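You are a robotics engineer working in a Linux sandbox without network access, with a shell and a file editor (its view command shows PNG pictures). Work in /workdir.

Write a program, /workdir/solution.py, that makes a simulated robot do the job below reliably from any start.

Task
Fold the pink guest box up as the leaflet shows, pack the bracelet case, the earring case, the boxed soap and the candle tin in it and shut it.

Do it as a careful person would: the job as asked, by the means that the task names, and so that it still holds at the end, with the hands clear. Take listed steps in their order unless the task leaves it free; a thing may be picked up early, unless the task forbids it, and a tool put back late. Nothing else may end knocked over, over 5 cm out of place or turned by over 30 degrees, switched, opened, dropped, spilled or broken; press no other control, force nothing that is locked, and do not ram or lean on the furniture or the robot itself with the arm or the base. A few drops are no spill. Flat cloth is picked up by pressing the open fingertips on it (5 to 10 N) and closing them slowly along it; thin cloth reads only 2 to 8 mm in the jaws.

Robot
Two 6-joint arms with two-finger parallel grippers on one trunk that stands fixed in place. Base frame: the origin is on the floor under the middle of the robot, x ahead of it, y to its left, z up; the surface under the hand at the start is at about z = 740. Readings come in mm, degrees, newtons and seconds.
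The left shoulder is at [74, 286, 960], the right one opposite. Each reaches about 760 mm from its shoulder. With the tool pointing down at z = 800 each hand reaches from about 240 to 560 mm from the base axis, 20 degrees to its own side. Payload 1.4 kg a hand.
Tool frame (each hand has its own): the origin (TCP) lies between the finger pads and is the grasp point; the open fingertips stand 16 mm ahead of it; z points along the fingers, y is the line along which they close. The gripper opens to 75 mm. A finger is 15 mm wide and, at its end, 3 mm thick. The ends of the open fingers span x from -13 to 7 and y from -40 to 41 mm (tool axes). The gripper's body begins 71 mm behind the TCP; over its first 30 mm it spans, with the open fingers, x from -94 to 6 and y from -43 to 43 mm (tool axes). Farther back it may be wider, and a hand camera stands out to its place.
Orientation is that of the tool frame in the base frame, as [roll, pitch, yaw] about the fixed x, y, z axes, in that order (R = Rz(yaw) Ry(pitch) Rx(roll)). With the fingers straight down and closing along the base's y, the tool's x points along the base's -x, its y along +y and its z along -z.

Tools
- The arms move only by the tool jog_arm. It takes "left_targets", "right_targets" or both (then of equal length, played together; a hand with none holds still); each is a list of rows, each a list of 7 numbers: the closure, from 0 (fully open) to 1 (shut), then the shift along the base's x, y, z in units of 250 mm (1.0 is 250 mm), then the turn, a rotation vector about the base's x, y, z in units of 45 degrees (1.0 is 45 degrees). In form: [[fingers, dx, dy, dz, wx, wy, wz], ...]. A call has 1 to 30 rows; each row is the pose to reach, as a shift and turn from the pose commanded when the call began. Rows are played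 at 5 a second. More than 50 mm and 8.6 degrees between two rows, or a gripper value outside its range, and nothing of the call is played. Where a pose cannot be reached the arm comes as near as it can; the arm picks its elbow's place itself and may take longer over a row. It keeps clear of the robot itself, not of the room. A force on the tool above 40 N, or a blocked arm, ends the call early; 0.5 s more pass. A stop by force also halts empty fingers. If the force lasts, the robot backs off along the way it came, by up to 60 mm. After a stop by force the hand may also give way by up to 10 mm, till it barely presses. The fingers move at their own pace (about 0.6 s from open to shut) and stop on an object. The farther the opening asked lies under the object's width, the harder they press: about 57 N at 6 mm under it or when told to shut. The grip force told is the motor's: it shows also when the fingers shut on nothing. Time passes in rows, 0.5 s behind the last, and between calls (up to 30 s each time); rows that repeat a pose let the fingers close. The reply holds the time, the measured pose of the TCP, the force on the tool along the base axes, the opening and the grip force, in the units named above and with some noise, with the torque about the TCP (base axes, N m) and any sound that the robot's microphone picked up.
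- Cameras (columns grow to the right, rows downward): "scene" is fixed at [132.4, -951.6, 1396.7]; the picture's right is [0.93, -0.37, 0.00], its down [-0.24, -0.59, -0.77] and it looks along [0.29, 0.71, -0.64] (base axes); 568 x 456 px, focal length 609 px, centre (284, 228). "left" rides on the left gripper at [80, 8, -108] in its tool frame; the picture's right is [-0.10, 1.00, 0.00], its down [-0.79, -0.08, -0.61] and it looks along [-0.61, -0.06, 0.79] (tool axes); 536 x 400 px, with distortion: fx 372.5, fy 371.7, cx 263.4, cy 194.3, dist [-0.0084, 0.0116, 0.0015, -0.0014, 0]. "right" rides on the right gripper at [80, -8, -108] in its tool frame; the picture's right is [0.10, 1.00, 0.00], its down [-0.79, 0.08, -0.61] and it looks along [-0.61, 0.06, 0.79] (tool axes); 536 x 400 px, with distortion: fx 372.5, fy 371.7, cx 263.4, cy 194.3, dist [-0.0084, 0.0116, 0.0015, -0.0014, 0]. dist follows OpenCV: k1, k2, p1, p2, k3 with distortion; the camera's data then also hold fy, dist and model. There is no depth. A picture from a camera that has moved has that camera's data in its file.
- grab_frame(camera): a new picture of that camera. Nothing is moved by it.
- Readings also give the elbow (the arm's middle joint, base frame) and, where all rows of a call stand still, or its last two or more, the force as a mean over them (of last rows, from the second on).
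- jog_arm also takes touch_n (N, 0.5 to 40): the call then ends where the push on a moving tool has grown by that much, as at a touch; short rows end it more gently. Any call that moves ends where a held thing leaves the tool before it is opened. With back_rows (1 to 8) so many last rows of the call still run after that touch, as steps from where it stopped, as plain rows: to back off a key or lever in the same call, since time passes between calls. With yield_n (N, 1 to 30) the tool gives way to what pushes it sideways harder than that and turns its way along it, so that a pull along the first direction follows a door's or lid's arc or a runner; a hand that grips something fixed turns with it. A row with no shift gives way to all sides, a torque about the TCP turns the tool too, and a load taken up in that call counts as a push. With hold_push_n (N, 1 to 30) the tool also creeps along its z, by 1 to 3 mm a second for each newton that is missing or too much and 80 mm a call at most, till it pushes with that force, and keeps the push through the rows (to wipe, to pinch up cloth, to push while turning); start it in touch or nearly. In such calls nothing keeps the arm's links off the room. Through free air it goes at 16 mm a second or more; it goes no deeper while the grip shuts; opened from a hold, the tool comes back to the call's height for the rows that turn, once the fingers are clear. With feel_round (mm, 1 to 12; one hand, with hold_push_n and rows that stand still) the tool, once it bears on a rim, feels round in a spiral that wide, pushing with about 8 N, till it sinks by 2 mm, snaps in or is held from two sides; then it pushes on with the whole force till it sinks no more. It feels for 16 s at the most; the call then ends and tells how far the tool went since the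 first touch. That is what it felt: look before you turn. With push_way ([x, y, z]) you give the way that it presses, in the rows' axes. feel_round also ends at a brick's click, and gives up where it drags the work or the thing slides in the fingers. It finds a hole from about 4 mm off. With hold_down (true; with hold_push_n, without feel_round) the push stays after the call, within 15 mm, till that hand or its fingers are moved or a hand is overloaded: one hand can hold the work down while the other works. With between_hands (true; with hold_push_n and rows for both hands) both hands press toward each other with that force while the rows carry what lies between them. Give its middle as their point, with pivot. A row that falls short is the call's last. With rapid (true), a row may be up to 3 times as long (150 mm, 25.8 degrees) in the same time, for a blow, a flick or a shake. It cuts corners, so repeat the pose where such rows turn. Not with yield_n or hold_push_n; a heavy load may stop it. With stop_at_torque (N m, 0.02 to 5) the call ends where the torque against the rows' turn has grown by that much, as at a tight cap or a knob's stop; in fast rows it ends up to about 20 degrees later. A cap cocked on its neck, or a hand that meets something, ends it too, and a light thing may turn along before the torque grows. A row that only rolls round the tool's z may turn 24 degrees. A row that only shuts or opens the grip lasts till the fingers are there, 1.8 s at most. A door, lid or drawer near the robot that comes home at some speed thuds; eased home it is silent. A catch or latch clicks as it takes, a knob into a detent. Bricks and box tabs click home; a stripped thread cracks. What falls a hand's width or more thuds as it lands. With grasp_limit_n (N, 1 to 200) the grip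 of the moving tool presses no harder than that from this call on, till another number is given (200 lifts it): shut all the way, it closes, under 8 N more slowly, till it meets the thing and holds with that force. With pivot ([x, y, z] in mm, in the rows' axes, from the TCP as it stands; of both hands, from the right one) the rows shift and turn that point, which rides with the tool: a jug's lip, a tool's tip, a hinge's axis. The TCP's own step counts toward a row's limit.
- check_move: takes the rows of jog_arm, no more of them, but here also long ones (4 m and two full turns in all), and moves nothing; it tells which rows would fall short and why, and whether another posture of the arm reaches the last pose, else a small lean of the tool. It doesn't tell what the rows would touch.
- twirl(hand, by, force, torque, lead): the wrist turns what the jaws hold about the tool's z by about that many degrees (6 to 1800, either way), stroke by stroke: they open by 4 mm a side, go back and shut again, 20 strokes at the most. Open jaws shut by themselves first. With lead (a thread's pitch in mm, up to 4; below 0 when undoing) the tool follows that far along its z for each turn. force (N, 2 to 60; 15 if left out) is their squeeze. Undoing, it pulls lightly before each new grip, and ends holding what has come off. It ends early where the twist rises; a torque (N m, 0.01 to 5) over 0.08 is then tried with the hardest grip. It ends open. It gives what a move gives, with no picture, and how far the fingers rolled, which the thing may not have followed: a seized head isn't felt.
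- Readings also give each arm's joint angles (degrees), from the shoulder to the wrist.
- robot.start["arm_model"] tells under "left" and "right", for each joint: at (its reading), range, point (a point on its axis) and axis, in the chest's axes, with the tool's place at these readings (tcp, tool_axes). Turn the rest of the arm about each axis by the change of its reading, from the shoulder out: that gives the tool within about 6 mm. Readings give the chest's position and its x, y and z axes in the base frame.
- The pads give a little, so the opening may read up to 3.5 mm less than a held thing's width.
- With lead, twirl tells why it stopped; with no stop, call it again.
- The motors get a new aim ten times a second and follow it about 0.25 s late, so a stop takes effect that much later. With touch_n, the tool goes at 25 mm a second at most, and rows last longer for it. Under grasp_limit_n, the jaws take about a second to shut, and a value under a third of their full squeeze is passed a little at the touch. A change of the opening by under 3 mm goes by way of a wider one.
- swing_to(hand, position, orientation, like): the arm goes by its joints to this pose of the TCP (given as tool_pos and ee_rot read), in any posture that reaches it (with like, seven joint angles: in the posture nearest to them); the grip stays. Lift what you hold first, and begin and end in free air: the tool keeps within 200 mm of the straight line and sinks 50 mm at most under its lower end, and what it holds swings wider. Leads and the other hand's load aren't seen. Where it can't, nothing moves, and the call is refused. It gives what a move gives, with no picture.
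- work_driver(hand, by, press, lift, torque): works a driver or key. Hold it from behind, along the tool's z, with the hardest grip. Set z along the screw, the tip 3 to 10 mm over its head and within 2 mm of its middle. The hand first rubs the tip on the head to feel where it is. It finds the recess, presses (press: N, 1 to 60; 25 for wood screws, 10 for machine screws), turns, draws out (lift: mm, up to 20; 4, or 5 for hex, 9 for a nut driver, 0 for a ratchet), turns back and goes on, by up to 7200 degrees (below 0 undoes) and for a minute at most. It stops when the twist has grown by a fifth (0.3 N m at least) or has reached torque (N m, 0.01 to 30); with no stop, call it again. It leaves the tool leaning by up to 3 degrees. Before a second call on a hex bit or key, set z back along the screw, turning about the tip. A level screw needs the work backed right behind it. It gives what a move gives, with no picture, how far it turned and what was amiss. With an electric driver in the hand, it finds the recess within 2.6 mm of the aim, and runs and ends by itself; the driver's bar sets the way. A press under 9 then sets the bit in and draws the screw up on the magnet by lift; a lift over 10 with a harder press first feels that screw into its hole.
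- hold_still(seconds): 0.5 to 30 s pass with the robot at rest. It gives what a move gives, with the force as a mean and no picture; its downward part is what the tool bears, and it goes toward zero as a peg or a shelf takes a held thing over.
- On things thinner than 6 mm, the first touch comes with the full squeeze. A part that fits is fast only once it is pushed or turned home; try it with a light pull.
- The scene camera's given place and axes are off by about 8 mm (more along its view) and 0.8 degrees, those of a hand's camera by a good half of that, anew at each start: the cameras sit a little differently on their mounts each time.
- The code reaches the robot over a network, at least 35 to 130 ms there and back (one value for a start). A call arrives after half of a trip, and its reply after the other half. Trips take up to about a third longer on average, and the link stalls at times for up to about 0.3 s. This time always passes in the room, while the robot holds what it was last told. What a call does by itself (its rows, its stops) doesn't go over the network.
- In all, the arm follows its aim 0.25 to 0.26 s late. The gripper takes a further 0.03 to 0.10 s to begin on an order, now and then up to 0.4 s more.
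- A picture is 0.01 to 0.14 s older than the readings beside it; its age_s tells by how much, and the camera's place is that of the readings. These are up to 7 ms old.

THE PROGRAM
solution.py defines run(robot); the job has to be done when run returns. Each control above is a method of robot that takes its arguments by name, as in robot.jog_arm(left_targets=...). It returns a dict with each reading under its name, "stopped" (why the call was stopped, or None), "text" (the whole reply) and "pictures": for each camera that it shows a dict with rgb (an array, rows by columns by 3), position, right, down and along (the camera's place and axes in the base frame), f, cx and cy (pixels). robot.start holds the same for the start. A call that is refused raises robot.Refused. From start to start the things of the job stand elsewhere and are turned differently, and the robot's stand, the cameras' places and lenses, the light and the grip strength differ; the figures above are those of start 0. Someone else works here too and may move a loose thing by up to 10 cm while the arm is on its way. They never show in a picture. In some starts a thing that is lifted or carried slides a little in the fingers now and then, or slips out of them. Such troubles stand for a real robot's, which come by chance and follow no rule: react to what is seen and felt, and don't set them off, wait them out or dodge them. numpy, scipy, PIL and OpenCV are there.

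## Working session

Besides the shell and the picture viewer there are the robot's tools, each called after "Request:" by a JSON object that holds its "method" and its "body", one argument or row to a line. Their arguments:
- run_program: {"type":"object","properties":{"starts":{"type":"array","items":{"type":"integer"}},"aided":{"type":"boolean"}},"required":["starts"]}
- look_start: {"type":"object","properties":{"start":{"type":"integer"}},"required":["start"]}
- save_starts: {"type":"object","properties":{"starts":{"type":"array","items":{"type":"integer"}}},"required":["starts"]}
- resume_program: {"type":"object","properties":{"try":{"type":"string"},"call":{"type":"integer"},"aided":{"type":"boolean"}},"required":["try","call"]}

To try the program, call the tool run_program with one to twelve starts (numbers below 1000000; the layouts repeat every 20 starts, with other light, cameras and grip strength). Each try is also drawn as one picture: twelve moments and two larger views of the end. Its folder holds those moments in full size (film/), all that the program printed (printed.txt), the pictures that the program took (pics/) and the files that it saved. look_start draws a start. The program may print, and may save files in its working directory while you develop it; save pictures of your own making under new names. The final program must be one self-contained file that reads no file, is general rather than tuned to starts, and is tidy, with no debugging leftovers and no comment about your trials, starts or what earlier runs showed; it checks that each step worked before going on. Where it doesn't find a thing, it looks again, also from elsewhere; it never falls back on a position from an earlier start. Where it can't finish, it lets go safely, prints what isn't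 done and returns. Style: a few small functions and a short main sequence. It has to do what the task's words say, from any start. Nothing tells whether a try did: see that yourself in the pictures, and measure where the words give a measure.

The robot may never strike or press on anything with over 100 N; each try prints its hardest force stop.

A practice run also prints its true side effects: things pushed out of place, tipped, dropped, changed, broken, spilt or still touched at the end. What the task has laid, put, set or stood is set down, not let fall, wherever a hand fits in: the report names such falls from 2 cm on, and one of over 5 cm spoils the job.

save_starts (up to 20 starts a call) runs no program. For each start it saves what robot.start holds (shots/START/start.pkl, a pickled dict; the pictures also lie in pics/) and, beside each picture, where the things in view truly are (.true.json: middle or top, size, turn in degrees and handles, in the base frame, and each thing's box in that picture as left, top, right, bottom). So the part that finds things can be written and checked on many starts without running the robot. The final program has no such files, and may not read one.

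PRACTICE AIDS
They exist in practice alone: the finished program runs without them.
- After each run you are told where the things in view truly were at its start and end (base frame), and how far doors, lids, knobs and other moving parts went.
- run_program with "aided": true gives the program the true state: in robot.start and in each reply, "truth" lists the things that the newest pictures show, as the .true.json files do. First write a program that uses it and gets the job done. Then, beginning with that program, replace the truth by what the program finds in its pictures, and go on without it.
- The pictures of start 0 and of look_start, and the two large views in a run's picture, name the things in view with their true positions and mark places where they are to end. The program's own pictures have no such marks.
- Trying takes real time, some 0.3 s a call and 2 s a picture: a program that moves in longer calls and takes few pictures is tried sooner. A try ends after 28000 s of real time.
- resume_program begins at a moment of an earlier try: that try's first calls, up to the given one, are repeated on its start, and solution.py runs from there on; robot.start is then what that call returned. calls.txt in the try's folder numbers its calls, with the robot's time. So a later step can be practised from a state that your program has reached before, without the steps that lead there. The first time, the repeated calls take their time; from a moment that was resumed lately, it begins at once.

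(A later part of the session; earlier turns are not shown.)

```bash
cd /workdir; ls; wc -l p/*.py w/*.py; cat p/a_geom.py p/b_arm.py
```

```text
p
pics
runs
shots
solution.py
start0
w
   171 p/a_geom.py
   363 p/b_arm.py
   291 p/c_see.py
    12 p/c_see2.py
   118 p/d_pack.py
   323 p/e_fold.py
    44 p/f_main.py
    46 w/cal.py
    87 w/dev.py
    37 w/dry.py
    40 w/feas.py
   122 w/fold.py
    22 w/geo.py
    65 w/kin.py
    18 w/kin0.py
    24 w/lay.py
   131 w/lib.py
    42 w/lib0.py
    15 w/mont.py
    14 w/rect.py
    10 w/show.py
    11 w/t1.py
    20 w/t10.py
    54 w/t11.py
    13 w/t12.py
    13 w/t13.py
    48 w/t2.py
    12 w/t20.py
    28 w/t21.py
    32 w/t22.py
    10 w/t23.py
    12 w/t24.py
    25 w/t25.py
    43 w/t3.py
    34 w/t4.py
    16 w/t5.py
    29 w/t6.py
    20 w/t7.py
    53 w/t8.py
    21 w/t9.py
    16 w/tr.py
    70 w/vis0.py
  2575 total
"""Folds the pink guest box, packs it and shuts it.

Places are in mm, angles in degrees.  The world frame is that of the flat blank as first
seen: origin on top of the middle of its floor, y toward the front wall, x away from the robot.
"""
from collections import namedtuple
from itertools import count, product

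import cv2
import numpy as np
from scipy import ndimage
from scipy.spatial.transform import Rotation

X, Y, Z = np.eye(3)
NONE = np.zeros(3)


class Failed(Exception):
    """A step could not be done."""


class HeldUp(Failed):
    """A move ended early."""


# ---------------------------------------------------------------- geometry

def vec(*values):
    return np.array(values, float)


def norm(v):
    return float(np.linalg.norm(v))


def sin(a):
    return np.sin(np.radians(a))


def cos(a):
    return np.cos(np.radians(a))


def atan2(y, x):
    return np.degrees(np.arctan2(y, x))


def turn(v):
    """Rotation matrix of a rotation vector in degrees."""
    return cv2.Rodrigues(np.radians(np.asarray(v, float)))[0]


def turn_of(R):
    return np.degrees(Rotation.from_matrix(R).as_rotvec())


def down(yaw=0., tilt=0., toward=0.):
    """Tool pointing down, its camera on the side opposite to yaw, its tip leading by tilt toward an azimuth."""
    return turn(vec(sin(toward), -cos(toward), 0) * tilt) @ turn(Z * yaw) @ np.diag([-1., 1, -1])


# ---------------------------------------------------------------- the blank

def mirrored(half):
    return half + [(-x, y) for x, y in half[::-1]]


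def flat_panels():
    """name: (parent, point on its crease, direction away from the parent, outline) in the flat blank."""
    panels = {
        'floor': (None, (0, 0), (0, 1), mirrored([(86.5, -91.6), (86.5, 91.6)])),
        'front': ('floor', (0, 91.6), (0, 1), mirrored([(86.5, 91.6), (86.5, 144.6)])),
        'ridge': ('front', (0, 144.6), (0, 1), mirrored([(84, 144.6), (84, 151.3)])),
        'inner': ('ridge', (0, 151.3), (0, 1), mirrored([(84, 151.3), (81, 202.4), (63, 202.4), (61, 205.4),
                                                         (31, 205.4), (29, 202.4)])),
        'back': ('floor', (0, -91.6), (0, -1), mirrored([(86.5, -144.8), (86.5, -91.6)])),
        'lid': ('back', (0, -144.8), (0, -1), mirrored([(82.2, -318), (82.2, -144.8)])),
        'flap': ('lid', (0, -318), (0, -1), mirrored([(66, -364.2), (78, -318)]))}
    wing = [(82.2, -149.5), (82.2, -312.5), (127.8, -294.4), (127.8, -198), (115.5, -176.4), (99.8, -157.4)]
    ear = [(89.5, 88), (138, 88), (138, 128), (128, 148.2), (89.5, 148.2)]
    for where, s in (('far', 1), ('near', -1)):
        side = where + ' side'
        panels[side] = ('floor', (s * 86.5, 0), (s, 0),
                        [(s * 86.5, -88), (s * 139.9, -88), (s * 139.9, 88), (s * 86.5, 88)][::s])
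        panels[where + ' wing'] = ('lid', (s * 82.2, -245), (s, 0), [(s * x, y) for x, y in wing][::s])
        for end, e in (('front', 1), ('back', -1)):
            panels[f'{where} {end} ear'] = (side, (s * 114, e * 88), (0, e), [(s * x, e * y) for x, y in ear][::s * e])
    return {name: (parent, vec(*at, 0), vec(*out, 0), np.array([(*p, 0.) for p in outline]))
            for name, (parent, at, out, outline) in panels.items()}


PANELS = flat_panels()
CARD = 3.


class Box:
    """Where the blank lies and how far each crease is bent."""

    def __init__(self):
        self.at = np.zeros(3)
        self.yaw = 0.
        self.bend = dict.fromkeys(PANELS, 0.)

    def way(self, *v):
        return turn(Z * self.yaw) @ vec(*v)

    def place(self, *p):
        return self.at + self.way(*p)

    def frames(self, **bends):
        """name: (R, t) that carry each panel from the flat blank to the world."""
        bend, frames = {**self.bend, **bends}, {None: (turn(Z * self.yaw), self.at)}
        for name, (parent, at, out, _) in PANELS.items():
            R, t = frames[parent]
            fold, hinge = turn(vec(out[1], -out[0], 0) * bend[name]), at - Z * CARD / 2
            frames[name] = R @ fold, t + R @ (hinge - fold @ hinge)
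        return frames

    def point(self, name, *p, **bends):
        """Where a point of the flat blank has come to."""
        R, t = self.frames(**bends)[name]
        return R @ vec(*p) + t

    def rims(self, names=PANELS):
        """Points along the edges of some panels."""
        frames, points = self.frames(), []
        for name in names:
            (R, t), outline = frames[name], PANELS[name][3]
            for a, b in zip(outline, np.roll(outline, -1, 0)):
                points.append(np.linspace(a, b, int(norm(b - a) / 10) + 2) @ R.T + t)
        return np.vstack(points)


class Item:
    """One of the things to pack: its middle, and its axes along its length, width and height."""

    def __init__(self, name, size, place):
        self.name, self.size, self.place = name, vec(*size), place
        self.at, self.R = None, np.eye(3)
        self.round = 'tin' in name

    def outline(self, step=8):
        """Points round the item at half its height, in its own axes."""
        if self.round:
            return np.array([(cos(a), sin(a), 0) for a in np.arange(0, 360, 2.25 * step)]) * self.size / 2
        corners = np.array([(1, 1, 0), (-1, 1, 0), (-1, -1, 0), (1, -1, 0)]) * self.size / 2
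        return np.vstack([np.linspace(a, b, int(norm(b - a) / step) + 1, endpoint=False)
                          for a, b in zip(corners, np.roll(corners, -1, 0))])

    def rim(self):
        """Points on its top."""
        if self.at is None:
            return np.zeros((0, 3))
        return np.vstack([self.outline() * k + Z * self.size[2] / 2 for k in (1, .5)]) @ self.R.T + self.at


def things_to_pack():
    """The items with their sizes and their places on the floor of the box."""
    return [Item('bracelet case', (115, 40, 22), (0, 2)), Item('earring case', (46, 46, 26), (-36, -49)),
            Item('boxed soap', (65, 42, 22), (0, 49)), Item('candle tin', (54, 54, 26), (32, -52))]


def distance(a, b):
    """Least distance between two sets of points, seen from above."""
    return np.linalg.norm(a[:, None, :2] - b[:, :2], axis=2).min(initial=999)


def heading(R):
    return atan2(R[1, 0], R[0, 0])


# ---------------------------------------------------------------- the arms

LOWEST, HIGHEST = vec(-148, -88, 2, -88, 2, -118), vec(173, 118, 175, 88, 178, 118)
STIFFNESS = vec(1.35, 1.35, 1.35, .2, .2, .2)  # N m per degree
LASH = vec(.155, .03, .03, .07, .04, .04)  # how far a joint trails its reading
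TIP = vec(0, 0, 15.5)
OPEN = 75.
BOARD = 752.  # about how high the blank lies
# Errors of an arm's readings: base shift and turn, joint offsets, camera shift and turn, sag per N m.
USUAL_ERRORS = np.r_[np.zeros(18), 0, .03, .03, .4, .65, 0]
ERROR_SPREAD = vec(25, 25, 8, 1.2, 1.2, 4, .5, 2, 2, 3, 3, 3, 5, 5, 5, .45, .45, .45, .001, .05, .1, .3, .2, .001)
# Balls that cover an arm: link, centre, radius, and 1 for a pair on the fingers, 2 for a fixed pair.
BALLS = [(6, 5, 4, 13, 1, 1), (6, -5, 17, -13, 1, 1), (6, 2, 21, -45, 6, 1), (6, -24, 14, -34, 1, 1),
         (6, -69, 15, -47, 4, 1), (6, -23, 21, -67, 3, 1), (6, 1, 32, -76, 4, 2), (6, -83, 35, -83, 5, 2),
         (6, -40, 37, -86, 5, 2), (6, -42, 0, -135, 24, 0), (6, -45, 0, -152, 30, 0), (6, 90, 0, -118, 8, 0),
         (6, 35, 0, -111, 8, 0), (4, -60, 0, 0, 35, 0), (4, 0, 0, -5, 32, 0), (3, 8, 0, 8, 43, 0),
         (2, 0, 0, 0, 45, 0)] + [(2, -60, 0, z, 34, 0) for z in (50, 100, 150, 200)]
BALLS = np.array([(link, x, y * s, z, r, s * (pair == 1)) for link, x, y, z, r, pair in BALLS
                  for s in ((1, -1) if pair else (1,))], float)
RADII = BALLS[:, 4]
TRUNK = np.array(list(product(np.linspace(-60, 163, 8), range(-420, 421, 30), (784, 864))))

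# What a hand is to do: the place midway between its fingertips, its orientation and opening, the force
# that it exerts and where along the closing line, and in how many rows it gets there (0: by the distance).
Aim = namedtuple('Aim', 'p R width force lever rows', defaults=(OPEN, NONE, 0., 0))


class Arm:
    """Kinematics of one arm, with the errors of its readings as calibrated."""

    def __init__(self, name):
        self.name, self.sign = name, 1. if name == 'right' else -1.
        s = self.sign
        self.axes = np.array([Z * s, Y, Y, Y, X * s, Z * s])
        self.pivots = np.array([[60, 0, 960], [80, 0, 960], [80, 0, 1224], [20, 0, 1469], [20, 0, 1543],
                                [20, 0, 1578], [64, 0, 1709.3]]) - Y * 300 * s
        self.mount = vec(80, -8 * s, -108), turn(-Z * 5.57 * s) @ turn(-Y * 37.58) @ turn(Z * 90)
        self.base = np.eye(3), BOARD * Z
        self.errors = USUAL_ERRORS
        self.travel = np.zeros(6)
        self.q = self.aim = None

    def links(self, q):
        """Orientation and origin of each link, the tool last, in the base frame."""
        R, t, Rs, ts = np.eye(3), NONE, [], []
        for axis, pivot, angle in zip(self.axes, self.pivots, q - vec(0, 0, 0, 0, 90, 0)):
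            ts.append(R @ pivot + t)
            R = R @ turn(axis * angle)
            t = ts[-1] - R @ pivot
            Rs.append(R)
        return np.array(Rs + [R]), np.array(ts + [R @ self.pivots[6] + t])

    def pose(self, q):
        Rs, ts = self.links(q)
        return ts[6], Rs[6]

    def angles(self, p, R):
        """Joint angles for a pose of the TCP in the base frame, and the reach that is left."""
        x, y, z = p - R @ vec(44, 0, 166.3) - self.pivots[0]
        M = turn(-Z * atan2(y, x)) @ R
        pitch = atan2(M[0, 2], M[2, 2]) % 360
        r, z = np.hypot(x, y) - 20 - 74 * sin(pitch), z - 74 * cos(pitch)
        elbow = np.degrees(np.arccos(np.clip((r * r + z * z - 264 ** 2 - 252.24 ** 2) / (2 * 264 * 252.24), -1, 1)))
        shoulder = atan2(r, z) - atan2(252.24 * sin(elbow), 264 + 252.24 * cos(elbow))
        q = vec(self.sign * atan2(y, x), shoulder, elbow + 13.76, pitch - shoulder - elbow - 13.76,
                90 - self.sign * np.degrees(np.arcsin(np.clip(M[1, 2], -1, 1))), self.sign * atan2(M[1, 0], M[1, 1]))
        return q, 512 - np.hypot(r, z)

    def torques(self, q, loads):
        """Joint torques of forces, given as (last joint that bears it, place, force)."""
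        Rs, ts = self.links(q)
        axes, torques = np.einsum('kij,kj->ki', Rs[:6], self.axes), np.zeros(6)
        for last, place, force in loads(Rs, ts):
            torques[:last + 1] += (np.cross(force, axes) * (place - ts[:6])).sum(1)[:last + 1] / 1000
        return torques

    def weight(self, q):
        return self.torques(q, lambda Rs, ts: [
            (1, (ts[1] + ts[2]) / 2, -12.75 * Z), (2, (ts[2] + ts[3]) / 2, -9.81 * Z), (3, ts[3], -3.92 * Z),
            (4, ts[4], -3.92 * Z), (5, ts[6] + Rs[6] @ vec(-44, 0, -100), -7.85 * Z)])

    def to_world(self, errors=None):
        e = self.errors if errors is None else errors
        R = turn(e[3:6]) @ self.base[0].T
        return R, e[:3] - R @ self.base[1]

    def tool(self, q, travel=0., errors=None, weight=None):
        """Where the tool truly is in the world at these readings."""
        e = self.errors if errors is None else errors
        p, R = self.pose(q + e[6:12] + e[18:] * (self.weight(q) if weight is None else weight) - LASH * travel)
        B, t = self.to_world(e)
        return B @ p + t, B @ R

    def camera(self, q, travel, errors=None, weight=None):
        e = self.errors if errors is None else errors
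        p, R = self.tool(q, travel, e, weight)
        return p + R @ (self.mount[0] + e[12:15]), R @ turn(e[15:18]) @ self.mount[1]

    def solve(self, aim):
        """True joint angles at an aim, those to command for it, and the room left to the arm's limits."""
        B, t = self.to_world()
        true, reach = self.angles(B.T @ (aim.p - aim.R @ TIP - t), B.T @ aim.R)
        q = true - self.errors[6:12]
        q = q - self.errors[18:] * self.weight(q)
        if aim.force.any():
            point = TIP + Y * aim.lever
            q = q + self.torques(true, lambda Rs, ts: [(5, ts[6] + Rs[6] @ point, B.T @ aim.force)]) / STIFFNESS
        return true, q, min(3 * reach, 3 * min((q - LOWEST).min(), (HIGHEST - q).min(), q[2] - 22))

    def balls(self, q, width):
        Rs, ts = self.links(q)
        link = BALLS[:, 0].astype(int)
        return np.einsum('kij,kj->ki', Rs[link], BALLS[:, 1:4] + BALLS[:, 5:] * Y * width / 2) + ts[link]

    def room(self, pairs):
        """How far the balls of the arm, as it lies and as commanded, are from the trunk, the leaflet and the table."""
        B, t = self.to_world()
        trunk = np.hypot(np.maximum(pairs[..., 0] - 155, 0), np.maximum(abs(pairs[..., 2] - 823) - 39, 0))
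        x, y, z = np.moveaxis(pairs[..., 0, :, :] @ B.T + t, -1, 0)
        leaflet = np.maximum((235 - x) * cos(20) + z * sin(20), y - 170)
        return min((trunk - RADII).min() - 12, (leaflet - RADII).min() - 8, (z - RADII)[..., BALLS[:, 5] == 0].min() - 8)

    def survey(self, aims, things=None):
        """The room that the arm has by itself through these aims, and its balls as it lies and as commanded."""
        room, balls = 99., []
        for aim in aims:
            true, q, slack = self.solve(aim)
            if slack < 0:
                return slack - 100, None
            pair = np.array([self.balls(true, aim.width), self.balls(q, aim.width)])
            room = min(room, slack + 5, self.room(pair))
            if things is not None:
                room = min(room, hand_gap(aim, things) + 5)
            balls.append(pair)
        return room, np.array(balls)


def hand_gap(aim, points):
    """Least distance from the fingers, the gripper's body and the camera to some points."""
    x, y, z = ((points - aim.p) @ aim.R + TIP).T
    up, out = 15.5 - z, abs(y) - aim.width / 2
    finger = np.max([-up, x - 7, (-x - 6 - .93 * up) * .73, -out, out - np.maximum(2 + .16 * up, .37 * up - 1.2),
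                     up - 87], 0)
    body = np.max([z + 71, -z - 230, x - 6, -94 - x, abs(y) - 45], 0)
    camera = np.max([z + 88, -z - 145, x - 105, -x, abs(y) - 32], 0)
    return min(finger.min(), body.min(), camera.min())


def arm_gap(a, b):
    """Least distance between two arms, each given by its balls at several aims."""
    gaps = np.linalg.norm(a[:, None, :, :, None] - b[None, :, :, None], axis=-1) - RADII[:, None] - RADII
    return gaps.min() - 14


def between(a, b, t):
    return Aim(a.p + (b.p - a.p) * t, turn(turn_of(b.R @ a.R.T) * t) @ a.R, a.width + (b.width - a.width) * t,
               a.force + (b.force - a.force) * t, a.lever + (b.lever - a.lever) * t)


def raised(aim, height):
    return aim._replace(p=vec(*aim.p[:2], max(aim.p[2], height)), force=NONE, rows=0)


class Robot:
    """Moves the two arms by aims in the world frame."""

    def __init__(self, link):
        self.link, self.reading = link, link.start
        self.left, self.right = Arm('left'), Arm('right')
        self.box = Box()
        self.items = things_to_pack()
        self.clicks, self.held = 0, False
        for arm in (self.left, self.right):
            self.settle(arm)

    def other(self, arm):
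        return self.left if arm is self.right else self.right

    def width(self, arm):
        return self.reading[arm.name + '_width']

    def joints(self, arm):
        R = Rotation.from_euler('xyz', self.reading[arm.name + '_ee_rot'], degrees=True).as_matrix()
        return arm.angles(vec(*self.reading[arm.name + '_tool_pos']), R)[0]

    def now(self, arm):
        p, R = arm.tool(self.joints(arm), arm.travel)
        return Aim(p + R @ TIP, R, min(OPEN, self.width(arm)))

    def settle(self, arm):
        """Takes the measured pose as the commanded one."""
        arm.q, arm.aim = self.joints(arm), self.now(arm)

    def play(self, arm, rows, **options):
        """Plays rows of (joint angles, opening), cut to the length that the robot takes."""
        steps, q, longest = [], arm.q, 2.8 if options.get('rapid') else 1
        for goal, width in rows:
            for n in count(1):
                way = [q + (goal - q) * k / n for k in range(n + 1)]
                poses = [arm.pose(q) for q in way]
                if all(max(norm(p1 - p0) / 44, norm(turn_of(R1 @ R0.T)) / 8.1) < longest
                       for (p0, R0), (p1, R1) in zip(poses, poses[1:])):
                    break
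            steps += [(q, width) for q in way[1:]]
            q = goal
        for first in range(0, len(steps), 30):
            (p0, R0), targets = arm.pose(arm.q), []
            for q, width in steps[first:first + 30]:
                p, R = arm.pose(q)
                targets.append([float(np.clip(1 - width / OPEN, 0, 1)), *((p - p0) / 250).tolist(),
                                *(turn_of(R @ R0.T) / 45).tolist()])
                arm.travel, arm.q = np.clip(arm.travel + (q - arm.q) / .4, -1, 1), q
            self.reading = self.link.jog_arm(**{arm.name + '_targets': targets}, **options)
            self.clicks += self.reading['text'].count('click')
            if self.reading['stopped'] or 'out of reach' in self.reading['text']:
                self.settle(arm)
                raise HeldUp(f'the {arm.name} arm was held up')

    def trace(self, arm, start, aims, pace=14):
        """Rows along straight lines through the aims."""
        rows = []
        for aim in aims:
            n = aim.rows or int(max(norm(aim.p - start.p) / pace, norm(turn_of(aim.R @ start.R.T)) / 7.5,
                                    norm(aim.force - start.force) / 6) + 1)
            for k in range(1, n + 1):
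                step = between(start, aim, k / n)
                _, q, slack = arm.solve(step)
                if slack < -8:
                    raise Failed(f'the {arm.name} arm does not reach')
                rows.append((q, step.width))
            start = aim
        return rows

    def move(self, arm, *aims, pace=14, **options):
        rows = self.trace(arm, arm.aim, aims, pace)
        arm.aim = aims[-1]._replace(rows=0)
        self.play(arm, rows, **options)

    def shut(self, arm, force, *aims):
        """Shuts the jaws with a limited force, moving through the aims or else at rest."""
        rows = self.trace(arm, arm.aim, aims or [arm.aim._replace(rows=3)])
        arm.aim = (aims[-1] if aims else arm.aim)._replace(width=0., rows=0)
        self.play(arm, [(q, 0.) for q, _ in rows], grasp_limit_n=force)

    def swing(self, arm, aim):
        """Goes to an aim in free air by an absolute command, so that the commanded pose is known exactly."""
        q = arm.solve(aim)[1]
        p, R = arm.pose(q)
        try:
            self.reading = self.link.swing_to(hand=arm.name, position=p.tolist(), like=np.insert(q, 2, 0).tolist(),
                                              orientation=Rotation.from_matrix(R).as_euler('xyz', degrees=True).tolist())
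        except self.link.Refused:
            raise HeldUp(f'the {arm.name} arm could not swing') from None
        arm.q, arm.aim = q, aim._replace(width=self.width(arm), rows=0)

    def home_in(self, arm):
        """Shifts the command until the hand stands at its aim; gives the shift."""
        aim, shift = arm.aim, NONE
        for _ in range(3):
            miss = (aim.p - self.now(arm).p) * (1, 1, 0)
            if norm(miss) < 1.2:
                break
            shift = shift + miss
            self.move(arm, aim._replace(p=aim.p + shift, rows=2))
        note('   home', shift, aim.p - self.now(arm).p)
        return shift

    def wait(self, seconds):
        self.reading = self.link.hold_still(seconds=seconds)

    def lying(self, arm):
        """The balls of an arm as it stands."""
        return np.array([[arm.balls(arm.solve(arm.aim)[0], arm.aim.width), arm.balls(arm.q, arm.aim.width)]])

    def fly(self, arm, aim, over=None):
        """Up, across by the joints and down to the aim; round the other arm if that is in the way."""
        over = self.clearance(arm.aim.p, aim.p) if over is None else over
        start, end = self.highest(arm, arm.aim, over), self.highest(arm, aim, over)
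        best = None
        for ahead, aside in ((0, 0), (40, 0), (0, 60), (40, 60), (0, 120), (80, 0)):
            detour = [a._replace(p=a.p + vec(ahead, -aside * arm.sign, 0)) for a in (start, end) if ahead or aside]
            _, qs, slacks = zip(*map(arm.solve, [start, *detour, end]))
            way = np.array([[arm.balls(a + (b - a) * t, max(aim.width, arm.aim.width))] * 2
                            for a, b in zip(qs, qs[1:]) for t in np.linspace(0, 1, 9)])
            room = min(arm_gap(way, self.lying(self.other(arm))), arm.room(way), *slacks[1:-1])
            if best is None or room > best[0] + 3:
                best = room, qs
            if room > 0:
                break
        loose = [arm.aim._replace(force=NONE)] if arm.aim.force.any() else []
        rows = self.trace(arm, arm.aim, loose + [start], 28) if start.p[2] > arm.aim.p[2] + 1 or loose else []
        rows += [(q, aim.width) for q in best[1][1:]]
        if end.p[2] > aim.p[2] + 1:
            rows += self.trace(arm, end, [aim._replace(rows=0)], 22)
        arm.aim = aim._replace(rows=0)
        try:
            self.play(arm, rows)
        except HeldUp:
            if self.reading['stopped']:
                raise
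            self.swing(arm, end)
            self.move(arm, aim._replace(rows=0))

    def clearance(self, a, b):
        """The height at which a hand passes over all that lies between two places."""
        points = self.things()
        near = np.linalg.norm(points[:, None, :2] - np.linspace(a, b, 9)[:, :2], axis=2).min(1) < 110
        return points[near, 2].max(initial=30) + 36

    @staticmethod
    def highest(arm, aim, height):
        """The aim raised to a height, or as near to it as the arm reaches."""
        while arm.solve(raised(aim, height))[2] < 0 and height > aim.p[2]:
            height -= 8
        return raised(aim, height)

    def in_base(self, arm):
        """Where the box is for an arm."""
        B, t = arm.to_world()
        return (self.box.at - t) @ B

    def rest(self, arm, aside=250):
        """The aim at which a hand waits beside the box."""
        (B, t), (x, y, _) = arm.to_world(), self.in_base(arm)
        place = B @ vec(np.clip(x - 60, 290, 380), y - aside * arm.sign, 0) + t
        return Aim(vec(*place[:2], max(130, self.things()[:, 2].max() + 35)), B @ down(), arm.aim.width)

    def park(self, arm):
        self.fly(arm, self.rest(arm))

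    def things(self, box=True, but=None):
        """Points that a hand has to keep off."""
        rims = self.box.rims()
        return np.vstack([-999 * Z, rims[(rims[:, 2] > 22) & box]] + [item.rim() for item in self.items if item is not but])

    def choose(self, plans, things=None, holds=None, least=-8, enough=18):
        """Of plans, given as (arm, aims), the one that leaves most room; with holds, also the other hand's aim.

        Without holds, the other hand steps aside if it has to."""
        best, others, near = (-np.inf, None, None, None), {}, self.things()
        for rank, (arm, aims) in enumerate(plans):
            if best[0] > enough - .01 * rank:
                break
            other = self.other(arm)
            room, balls = arm.survey(aims[::max(1, len(aims) // 6)] + aims[-1:], things)
            if arm not in others and room > -50:
                ways = holds(other) if holds else [self.rest(other, d) for d in (250, 330, 420) if not other.aim.force.any()]
                others[arm] = [(99., self.lying(other), None)] * (not holds) + [(*other.survey([a], near), a) for a in ways]
            for place, (own, other_balls, hold) in enumerate(others.get(arm, ())):
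                cost = .01 * (rank + place) + 3 * (place > 0 and not holds)
                if min(room, own, enough) - cost > max(best[0], -50):
                    score = min(room, own, arm_gap(balls, other_balls), enough) - cost
                    if score > best[0]:
                        best = score, arm, aims, hold
        room, arm, aims, hold = best
        if room < min(enough, 12) - 3.5: note('room', arm and arm.name, round(room, 2))
        if room < least:
            raise Failed('the hands have no room')
        if hold and not holds:
            self.fly(self.other(arm), hold)
        return arm, aims, hold
```

```bash
cd /workdir; cat p/c_see.py p/c_see2.py
```

```text
# ---------------------------------------------------------------- pictures

def fit(misses, prior, spread, start=None, rounds=3):
    """Robust least squares with a prior; the misses come in units of their noise.  Gives values and covariance."""
    x = prior if start is None else start
    for _ in range(rounds):
        r = misses(x)
        J = np.array([misses(x + step) - r for step in np.diag(spread) / 1000]).T * 1000
        trust = 1 / (1 + (r / max(2, 2.5 * np.median(abs(r)))) ** 2)
        covariance = np.linalg.inv(J.T @ (J * trust[:, None]) + np.eye(len(x)))
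        x = x - spread * (covariance @ (J.T @ (trust * r) + (x - prior) / spread))
    return x, covariance * np.outer(spread, spread)


def camera_pose(picture):
    u, _, v = np.linalg.svd(np.array([picture[axis] for axis in ('right', 'down', 'along')], float).T)
    return vec(*picture['position']), u @ v


def hand_hulls(width):
    """Corners of the two fingers and of the gripper's body in the tool frame, with a margin."""
    fingers = [[(x, s * (width / 2 + y), z) for xs, ys, z in (((-8, 9), (-3, 5), 18), ((-90, 9), (-3, 38), -71))
                for x in xs for y in ys] for s in (1, -1)]
    return [np.array(hull, float) for hull in fingers + [list(product((-94, 6), (-90, 90), (-66, -100)))]]


class View:
    """A picture and the pose of its camera in the world."""

    def __init__(self, picture, p, R):
        self.p, self.R, self.picture = p, R, picture
        self.rgb = cv2.GaussianBlur(picture['rgb'].astype(np.float32), (0, 0), .8)
        red, green, blue = np.log(self.rgb + 10).transpose(2, 0, 1)
        self.pink = red - green + np.minimum(blue - green, 0)
        self.free = np.ones(red.shape, np.float32)

    def project(self, points, p=None, R=None):
        x, y, z = ((points - (self.p if p is None else p)) @ (self.R if R is None else R)).T
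        x, y, picture = x / np.maximum(z, 5), y / np.maximum(z, 5), self.picture
        k1, k2, p1, p2 = picture.get('dist', [0] * 4)[:4]
        r = np.minimum(x * x + y * y, 2)
        k = 1 + k1 * r + k2 * r * r + 2 * (p1 * y + p2 * x)
        return np.array([picture['f'] * (x * k + p2 * r) + picture['cx'],
                         picture.get('fy', picture['f']) * (y * k + p1 * r) + picture['cy']]).T

    def hide(self, hull):
        hull = hull[(hull - self.p) @ self.R[:, 2] > 15]
        if len(hull):
            cv2.fillConvexPoly(self.free, cv2.convexHull(self.project(hull).astype(np.int32)), 0)

    def read(self, image, pixels):
        """Values at some pixels; NaN where nothing is seen."""
        grid = pixels.reshape(len(pixels), -1, 2).astype(np.float32)
        values, free = (cv2.remap(layer, grid, None, cv2.INTER_LINEAR) for layer in (image, self.free))
        values[free < .99] = np.nan
        return values.reshape(pixels.shape[:-1] + image.shape[2:])

    def across(self, points, alongs, outs):
        """Pixels of points on edges, and the directions in the picture along and across these edges."""
        pixels = self.project(points)
        along = self.project(points + alongs) - pixels
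        along /= np.linalg.norm(along, axis=1, keepdims=True) + 1e-9
        normal = along[:, ::-1] * (1, -1)
        return pixels, along, normal * np.sign(((self.project(points + outs) - pixels) * normal).sum(1, keepdims=True))

    def drops(self, edges, reach):
        """How steeply the pink ends at steps across each edge."""
        pixels, along, normal = self.across(*edges)
        steps = np.arange(-reach - 3, reach + 3.1, .5)
        line = pixels[:, None] + normal[:, None] * (steps[:, None] + .55)
        pink = sum(self.read(self.pink, line + along[:, None] * shift) for shift in (-2, 0, 2)) / 3
        return pixels, normal, steps[5:-5], -ndimage.gaussian_filter1d(pink, 1.6, order=1, truncate=3)[:, 5:-5] / .03

    def find_edges(self, edges, reach):
        """Which edges are seen within reach of where they are expected, their pixels and their normals."""
        pixels, normal, steps, drop = self.drops(edges, reach)
        peak = np.nan_to_num(np.minimum(drop, 1 + drop / 5) * np.exp(-(steps / reach / 1.3) ** 2))[:, 1:-1].argmax(1) + 1
        before, top, after = (drop[np.arange(len(peak)), peak + k] for k in (-1, 0, 1))
        offset = steps[peak] + np.clip((before - after) / np.minimum(before + after - 2 * top, -1e-6) / 4, -1.5, 1.5)
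        found = (top > .6) & np.isfinite(offset)
        return found, (pixels + normal * offset[:, None])[found], normal[found]


# ---------------------------------------------------------------- seeing the box

def blank_map():
    """The number of the panel at each mm of the flat blank, counted from 1."""
    numbers = np.zeros((800, 800), np.uint8)
    for number, (_, _, _, outline) in enumerate(PANELS.values(), 1):
        cv2.fillPoly(numbers, [np.round(outline[:, 1::-1] + 400).astype(np.int32)], number)
    return numbers


def blank_edges():
    """Points along the outlines of the flat panels: panel, place, directions along and out, is it cut, is it a slot's."""
    rows = []
    for number, outline in [*enumerate(panel[3] for panel in PANELS.values()), *((0, slot) for slot in SLOTS)]:
        for a, b in zip(outline, np.roll(outline, -1, 0)):
            along = (b - a) / norm(b - a)
            for point in np.linspace(a + 3 * along, b - 3 * along, int(norm(b - a) / 5) * (norm(b - a) > 9)):
                x, y, _ = np.round(point + 2.4 * np.cross(along, Z) + 400).astype(int)
                rows.append((number, point, along, np.cross(along, Z), BLANK[x, y] == 0, len(outline) == 2))
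    return [np.array(column) for column in zip(*rows)]


SLOTS = [np.array([(30 * s, 85.7, 0), (65 * s, 85.7, 0)]) for s in (1, -1)]
BLANK = blank_map()
EDGES = blank_edges()


def depth(Rs, ts, eye, points):
    """Where the sight lines to some points first meet a panel, as shares of their lengths."""
    start = np.einsum('kij,ki->kj', Rs, eye - ts)[:, None]
    ways = (points - eye) @ Rs
    shares = (-CARD / 2 - start[..., 2]) / (ways[..., 2] + 1e-9)
    x, y = np.clip(start[..., :2] + ways[..., :2] * shares[..., None] + 400.5, 0, 799).astype(int).transpose(2, 0, 1)
    return np.where((BLANK[x, y] == np.arange(1, len(Rs) + 1)[:, None]) & (shares > 0), shares, np.inf).min(0)


def stacked(box):
    return [np.array(column) for column in zip(*list(box.frames().values())[1:])]


def box_edges(box, eye, names=PANELS):
    """The edges where pink ends as seen from a place: their panels and flat places, and how they lie in the world."""
    Rs, ts = stacked(box)
    panel, flat, along, out, cut, slot = (column[np.isin(EDGES[0], [list(PANELS).index(n) for n in names])] for column in EDGES)
    below = ((eye - ts) * Rs[:, :, 2]).sum(1)[panel] < -CARD / 2
    flat = flat - np.outer(below, Z) * CARD
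    flat = flat - np.outer(slot, 1.7 * np.ones(3)) * out
    point, along, out, back = (np.einsum('kij,kj->ki', Rs[panel], v) for v in (flat, along, out, np.outer(2 * below - 1, Z)))
    point = point + ts[panel]
    shown = depth(Rs, ts, eye, point) > 1 - 8 / np.linalg.norm(point - eye, axis=1)
    beside = np.cross(along, point - eye)
    beside *= np.sign((beside * (out + .2 * back)).sum(1, keepdims=True)) / np.linalg.norm(beside, axis=1, keepdims=True)
    bare = np.isinf(depth(Rs, ts, eye, point + 2.4 * beside)) & np.isinf(depth(Rs, ts, eye, point + 7 * beside))
    keep = shown & (bare | slot | cut & ((out * (eye - point)).sum(1) > .4 * np.linalg.norm(point - eye, axis=1)))
    return panel[keep], flat[keep], (point[keep], along[keep], beside[keep])


def search_blank(views, box, reach, turns):
    """Slides and turns the flat blank to where it best covers the pink in the pictures."""
    steps = np.arange(-reach - 400, reach + 400, 4.)
    grid = np.stack([*np.meshgrid(steps, steps, indexing='ij'), np.zeros((len(steps),) * 2)], -1) + box.at
    votes = sum(np.nan_to_num(np.clip((view.read(view.pink, view.project(grid.reshape(-1, 3)).reshape(len(steps), -1, 2))
                                       - .17) * 12, -1, 1)) for view in views)
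    best = (-np.inf,)
    for yaw in box.yaw + turns:
        shape = ndimage.rotate(BLANK[::4, ::4] > 0, yaw, reshape=False, order=0)
        pattern = 2. * shape - ndimage.binary_dilation(shape, iterations=9)
        scores = cv2.matchTemplate(votes.astype(np.float32), pattern.astype(np.float32), cv2.TM_CCORR)
        best = max(best, (scores.max() / shape.sum(), yaw, np.unravel_index(scores.argmax(), scores.shape)))
    return best[0], box.at + vec(*best[2], 0) * 4 - (X + Y) * reach, best[1]


def place_camera(view, box, reaches):
    """Corrects a camera's pose by the edges of the flat blank; gives its covariance, or None if they do not fit."""
    p, R, x = view.p, view.R, np.zeros(6)
    for reach in reaches:
        edges = box_edges(box, view.p)[2]
        found, pixels, normals = view.find_edges(edges, reach)
        if found.sum() < 50:
            return None

        def misses(x):
            return ((view.project(edges[0][found], p + x[:3], turn(x[3:]) @ R) - pixels) * normals).sum(1) / max(.3, reach / 16)

        x, covariance = fit(misses, np.zeros(6), vec(30, 30, 30, 4, 4, 4), x)
        view.p, view.R = p + x[:3], turn(x[3:]) @ R
    expected = np.isfinite(view.read(view.pink, view.project(edges[0]))).sum()
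    if (abs(misses(x)) < 4).sum() < .66 * expected: note('   camera', x, expected, (abs(misses(x)) < 4).sum(), np.median(abs(misses(x))).round(2))
    return covariance * 12 if (abs(misses(x)) < 4).sum() > .6 * expected else None


def take(robot, arm):
    """A picture of a hand's camera, with what the hands hide left out."""
    picture = robot.link.grab_frame(camera=arm.name)['pictures'][arm.name]
    p, R = camera_pose(picture)
    R = R @ arm.mount[1].T
    q = arm.angles(p - R @ arm.mount[0], R)[0]
    view = View(picture, *arm.camera(q, arm.travel))
    view.q = q
    p, R = arm.tool(q, arm.travel)
    for hulls in zip(hand_hulls(robot.width(arm)), hand_hulls(robot.width(arm) if robot.held else arm.aim.width)):
        view.hide(np.vstack(hulls) @ R.T + p)
    B, t = arm.to_world()
    view.hide(TRUNK @ B.T + t)
    other = robot.other(arm)
    B, t = other.to_world()
    for centre, radius in zip(robot.lying(other)[0, 0] @ B.T + t, RADII + 14):
        view.hide(centre + radius * np.array([(cos(a), sin(a), 0) for a in range(0, 360, 45)]) @ view.R.T)
    record(robot, arm, view)
    return view


def viewpoint(arm, target, yaw, tilt, toward, distance):
    """The aim at which a hand's camera has a target in the middle of its free view."""
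    R = down(yaw, tilt, toward)
    return Aim(target - R @ (arm.mount[0] + vec(-sin(25), 0, cos(25)) * distance - TIP), R, 0.)


def in_sight(arm, aim, target):
    """Whether the trunk leaves the view from an aim to a target and its surroundings free."""
    B, t = arm.to_world()
    eye, target = (aim.p + aim.R @ (arm.mount[0] - TIP) - t) @ B, (target - t) @ B
    return np.interp(TRUNK[-1, 2], (target[2], eye[2]), (target[0], eye[0])) > TRUNK[-1, 0] + 45


def find_blank(robot):
    """Makes the flat blank the world frame."""
    arms = sorted((robot.left, robot.right), key=lambda arm: -arm.sign * arm.aim.p[1])
    for ahead, aside in ((300, 190), (360, 110), (280, 330)):
        for arm in arms:
            robot.fly(arm, Aim(vec(ahead, -aside * arm.sign, 215), down(15 * arm.sign), 0.), 0)
            note('   offset', robot.joints(arm) - arm.q)
            robot.swing(arm, arm.aim)
            note('   offset', robot.joints(arm) - arm.q)
        views = [take(robot, arm) for arm in arms]
        picture = robot.link.grab_frame(camera='scene')['pictures']['scene']
        p, R = camera_pose(picture)
        views.append(View(picture, p - BOARD * Z, R))
        views[-1].free[views[-1].rgb.max(2) < 105] = 0
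        robot.box.at = vec(400, 0, 0)
        score, at, yaw = search_blank(views, robot.box, 400, np.arange(-40, 41, 2.))
        note('blank', score, at, yaw)
        if score > .5:
            robot.box.at = np.zeros(3)
            for arm in arms:
                arm.base = turn(Z * yaw), at + BOARD * Z
                robot.settle(arm)
            return
    raise Failed('the blank was not found')


def calibrate(robot, arm):
    """Finds the errors of an arm's readings from pictures of the flat blank."""
    dice, aims, sights = np.random.default_rng(1), [], []
    for yaw in np.linspace(-95, 95, 12) * arm.sign:
        for _ in range(300):
            target = vec(dice.uniform(-110, 110), dice.uniform(-150, 150) - 60 - 70 * arm.sign, 0)
            aim = viewpoint(arm, target, yaw + dice.uniform(-30, 30), dice.uniform(0, 38), dice.uniform(0, 360),
                            dice.uniform(250, 360))
            room, balls = arm.survey([aim])
            if aim.p[2] > 75 and room > 20 and in_sight(arm, aim, target) and arm_gap(balls, robot.lying(robot.other(arm))) > 30:
                aims.append(aim)
                break

    def misses(errors):
        poses = [arm.camera(q, travel, errors, weight) for q, travel, weight, *_ in sights]
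        return np.concatenate([scale @ np.r_[p - at, turn_of(R @ axes.T)] for (p, R), (*_, at, axes, scale) in zip(poses, sights)])

    for aim in aims:
        robot.fly(arm, aim, 0)
        view = take(robot, arm)
        if len(sights) < 3:
            _, at, yaw = search_blank([view], robot.box, 80, np.arange(-8, 9, 2.))
            view.p, view.R = turn(-Z * yaw) @ (view.p - at), turn(-Z * yaw) @ view.R
        covariance = place_camera(view, robot.box, (30, 30, 20, 12, 8, 5, 3, 3))
        if covariance is not None:
            scale = np.linalg.cholesky(np.linalg.inv(covariance + np.diag([.35 ** 2] * 3 + [.09 ** 2] * 3))).T
            sights.append((view.q, arm.travel, arm.weight(view.q), view.p, view.R, scale))
            arm.errors, _ = fit(misses, USUAL_ERRORS, ERROR_SPREAD, arm.errors, 4)
    if len(sights) < 6:
        raise Failed(f'the {arm.name} camera does not see the blank well')
    note(arm.name, len(sights), np.array2string(arm.errors, precision=2), np.sqrt((misses(arm.errors).reshape(-1, 6) ** 2).mean(1)))
    arm.aim = robot.now(arm)


def look(robot, arm, target, yaw, distance=310):
    """Takes a picture of a target from about this yaw and distance."""
    leans = [(0, 0)] + list(product((15, 30), (0, 90 * arm.sign, 180))) + [(45, 0)]
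    aims = [viewpoint(arm, target, yaw + more, *lean, distance - less)
            for less, more, lean in product((0, 40, 80), (0, -25, 25, -50, 50), leans)]
    aims.sort(key=lambda aim: not in_sight(arm, aim, target))
    _, (aim,), _ = robot.choose([(arm, [aim]) for aim in aims], robot.things(), enough=12)
    robot.fly(arm, aim)
    return take(robot, arm)


def see(robot, arm, *names):
    """Looks where the box is and how the named creases are bent."""
    box, views = robot.box, []
    y = np.mean([PANELS[name][3][:, 1].mean() for name in names] or [0])
    y = -100 * arm.sign if abs(y) < 50 else .85 * y
    yaw = heading(arm.aim.R @ down())
    for x, yaw in ((-15, yaw), (15, yaw - 55 * np.sign(yaw - 25 * arm.sign))):
        TAG[0] = f'see {len(views)} ' + ','.join(names)
        views.append(look(robot, arm, box.place(x, y, 15), yaw))
    fit_box(robot, views, names)


# ---------------------------------------------------------------- seeing the items

def find_items(robot, items):
    """Looks over both ends of the board for some items."""
    views = []
    for arm, x, y, yaw in [(robot.left, x, 330, 0) for x in (-110, 20, 150)] + [(robot.left, 40, 330, -55)] + [(robot.right, x, -450, 0) for x in (-20, 110)]:
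        if any(item.round == (arm is robot.right) for item in items):
            TAG[0] = 'survey'
            views.append(look(robot, arm, vec(x, y, 10), yaw, 340))
    spot_items(robot, views, items)
```

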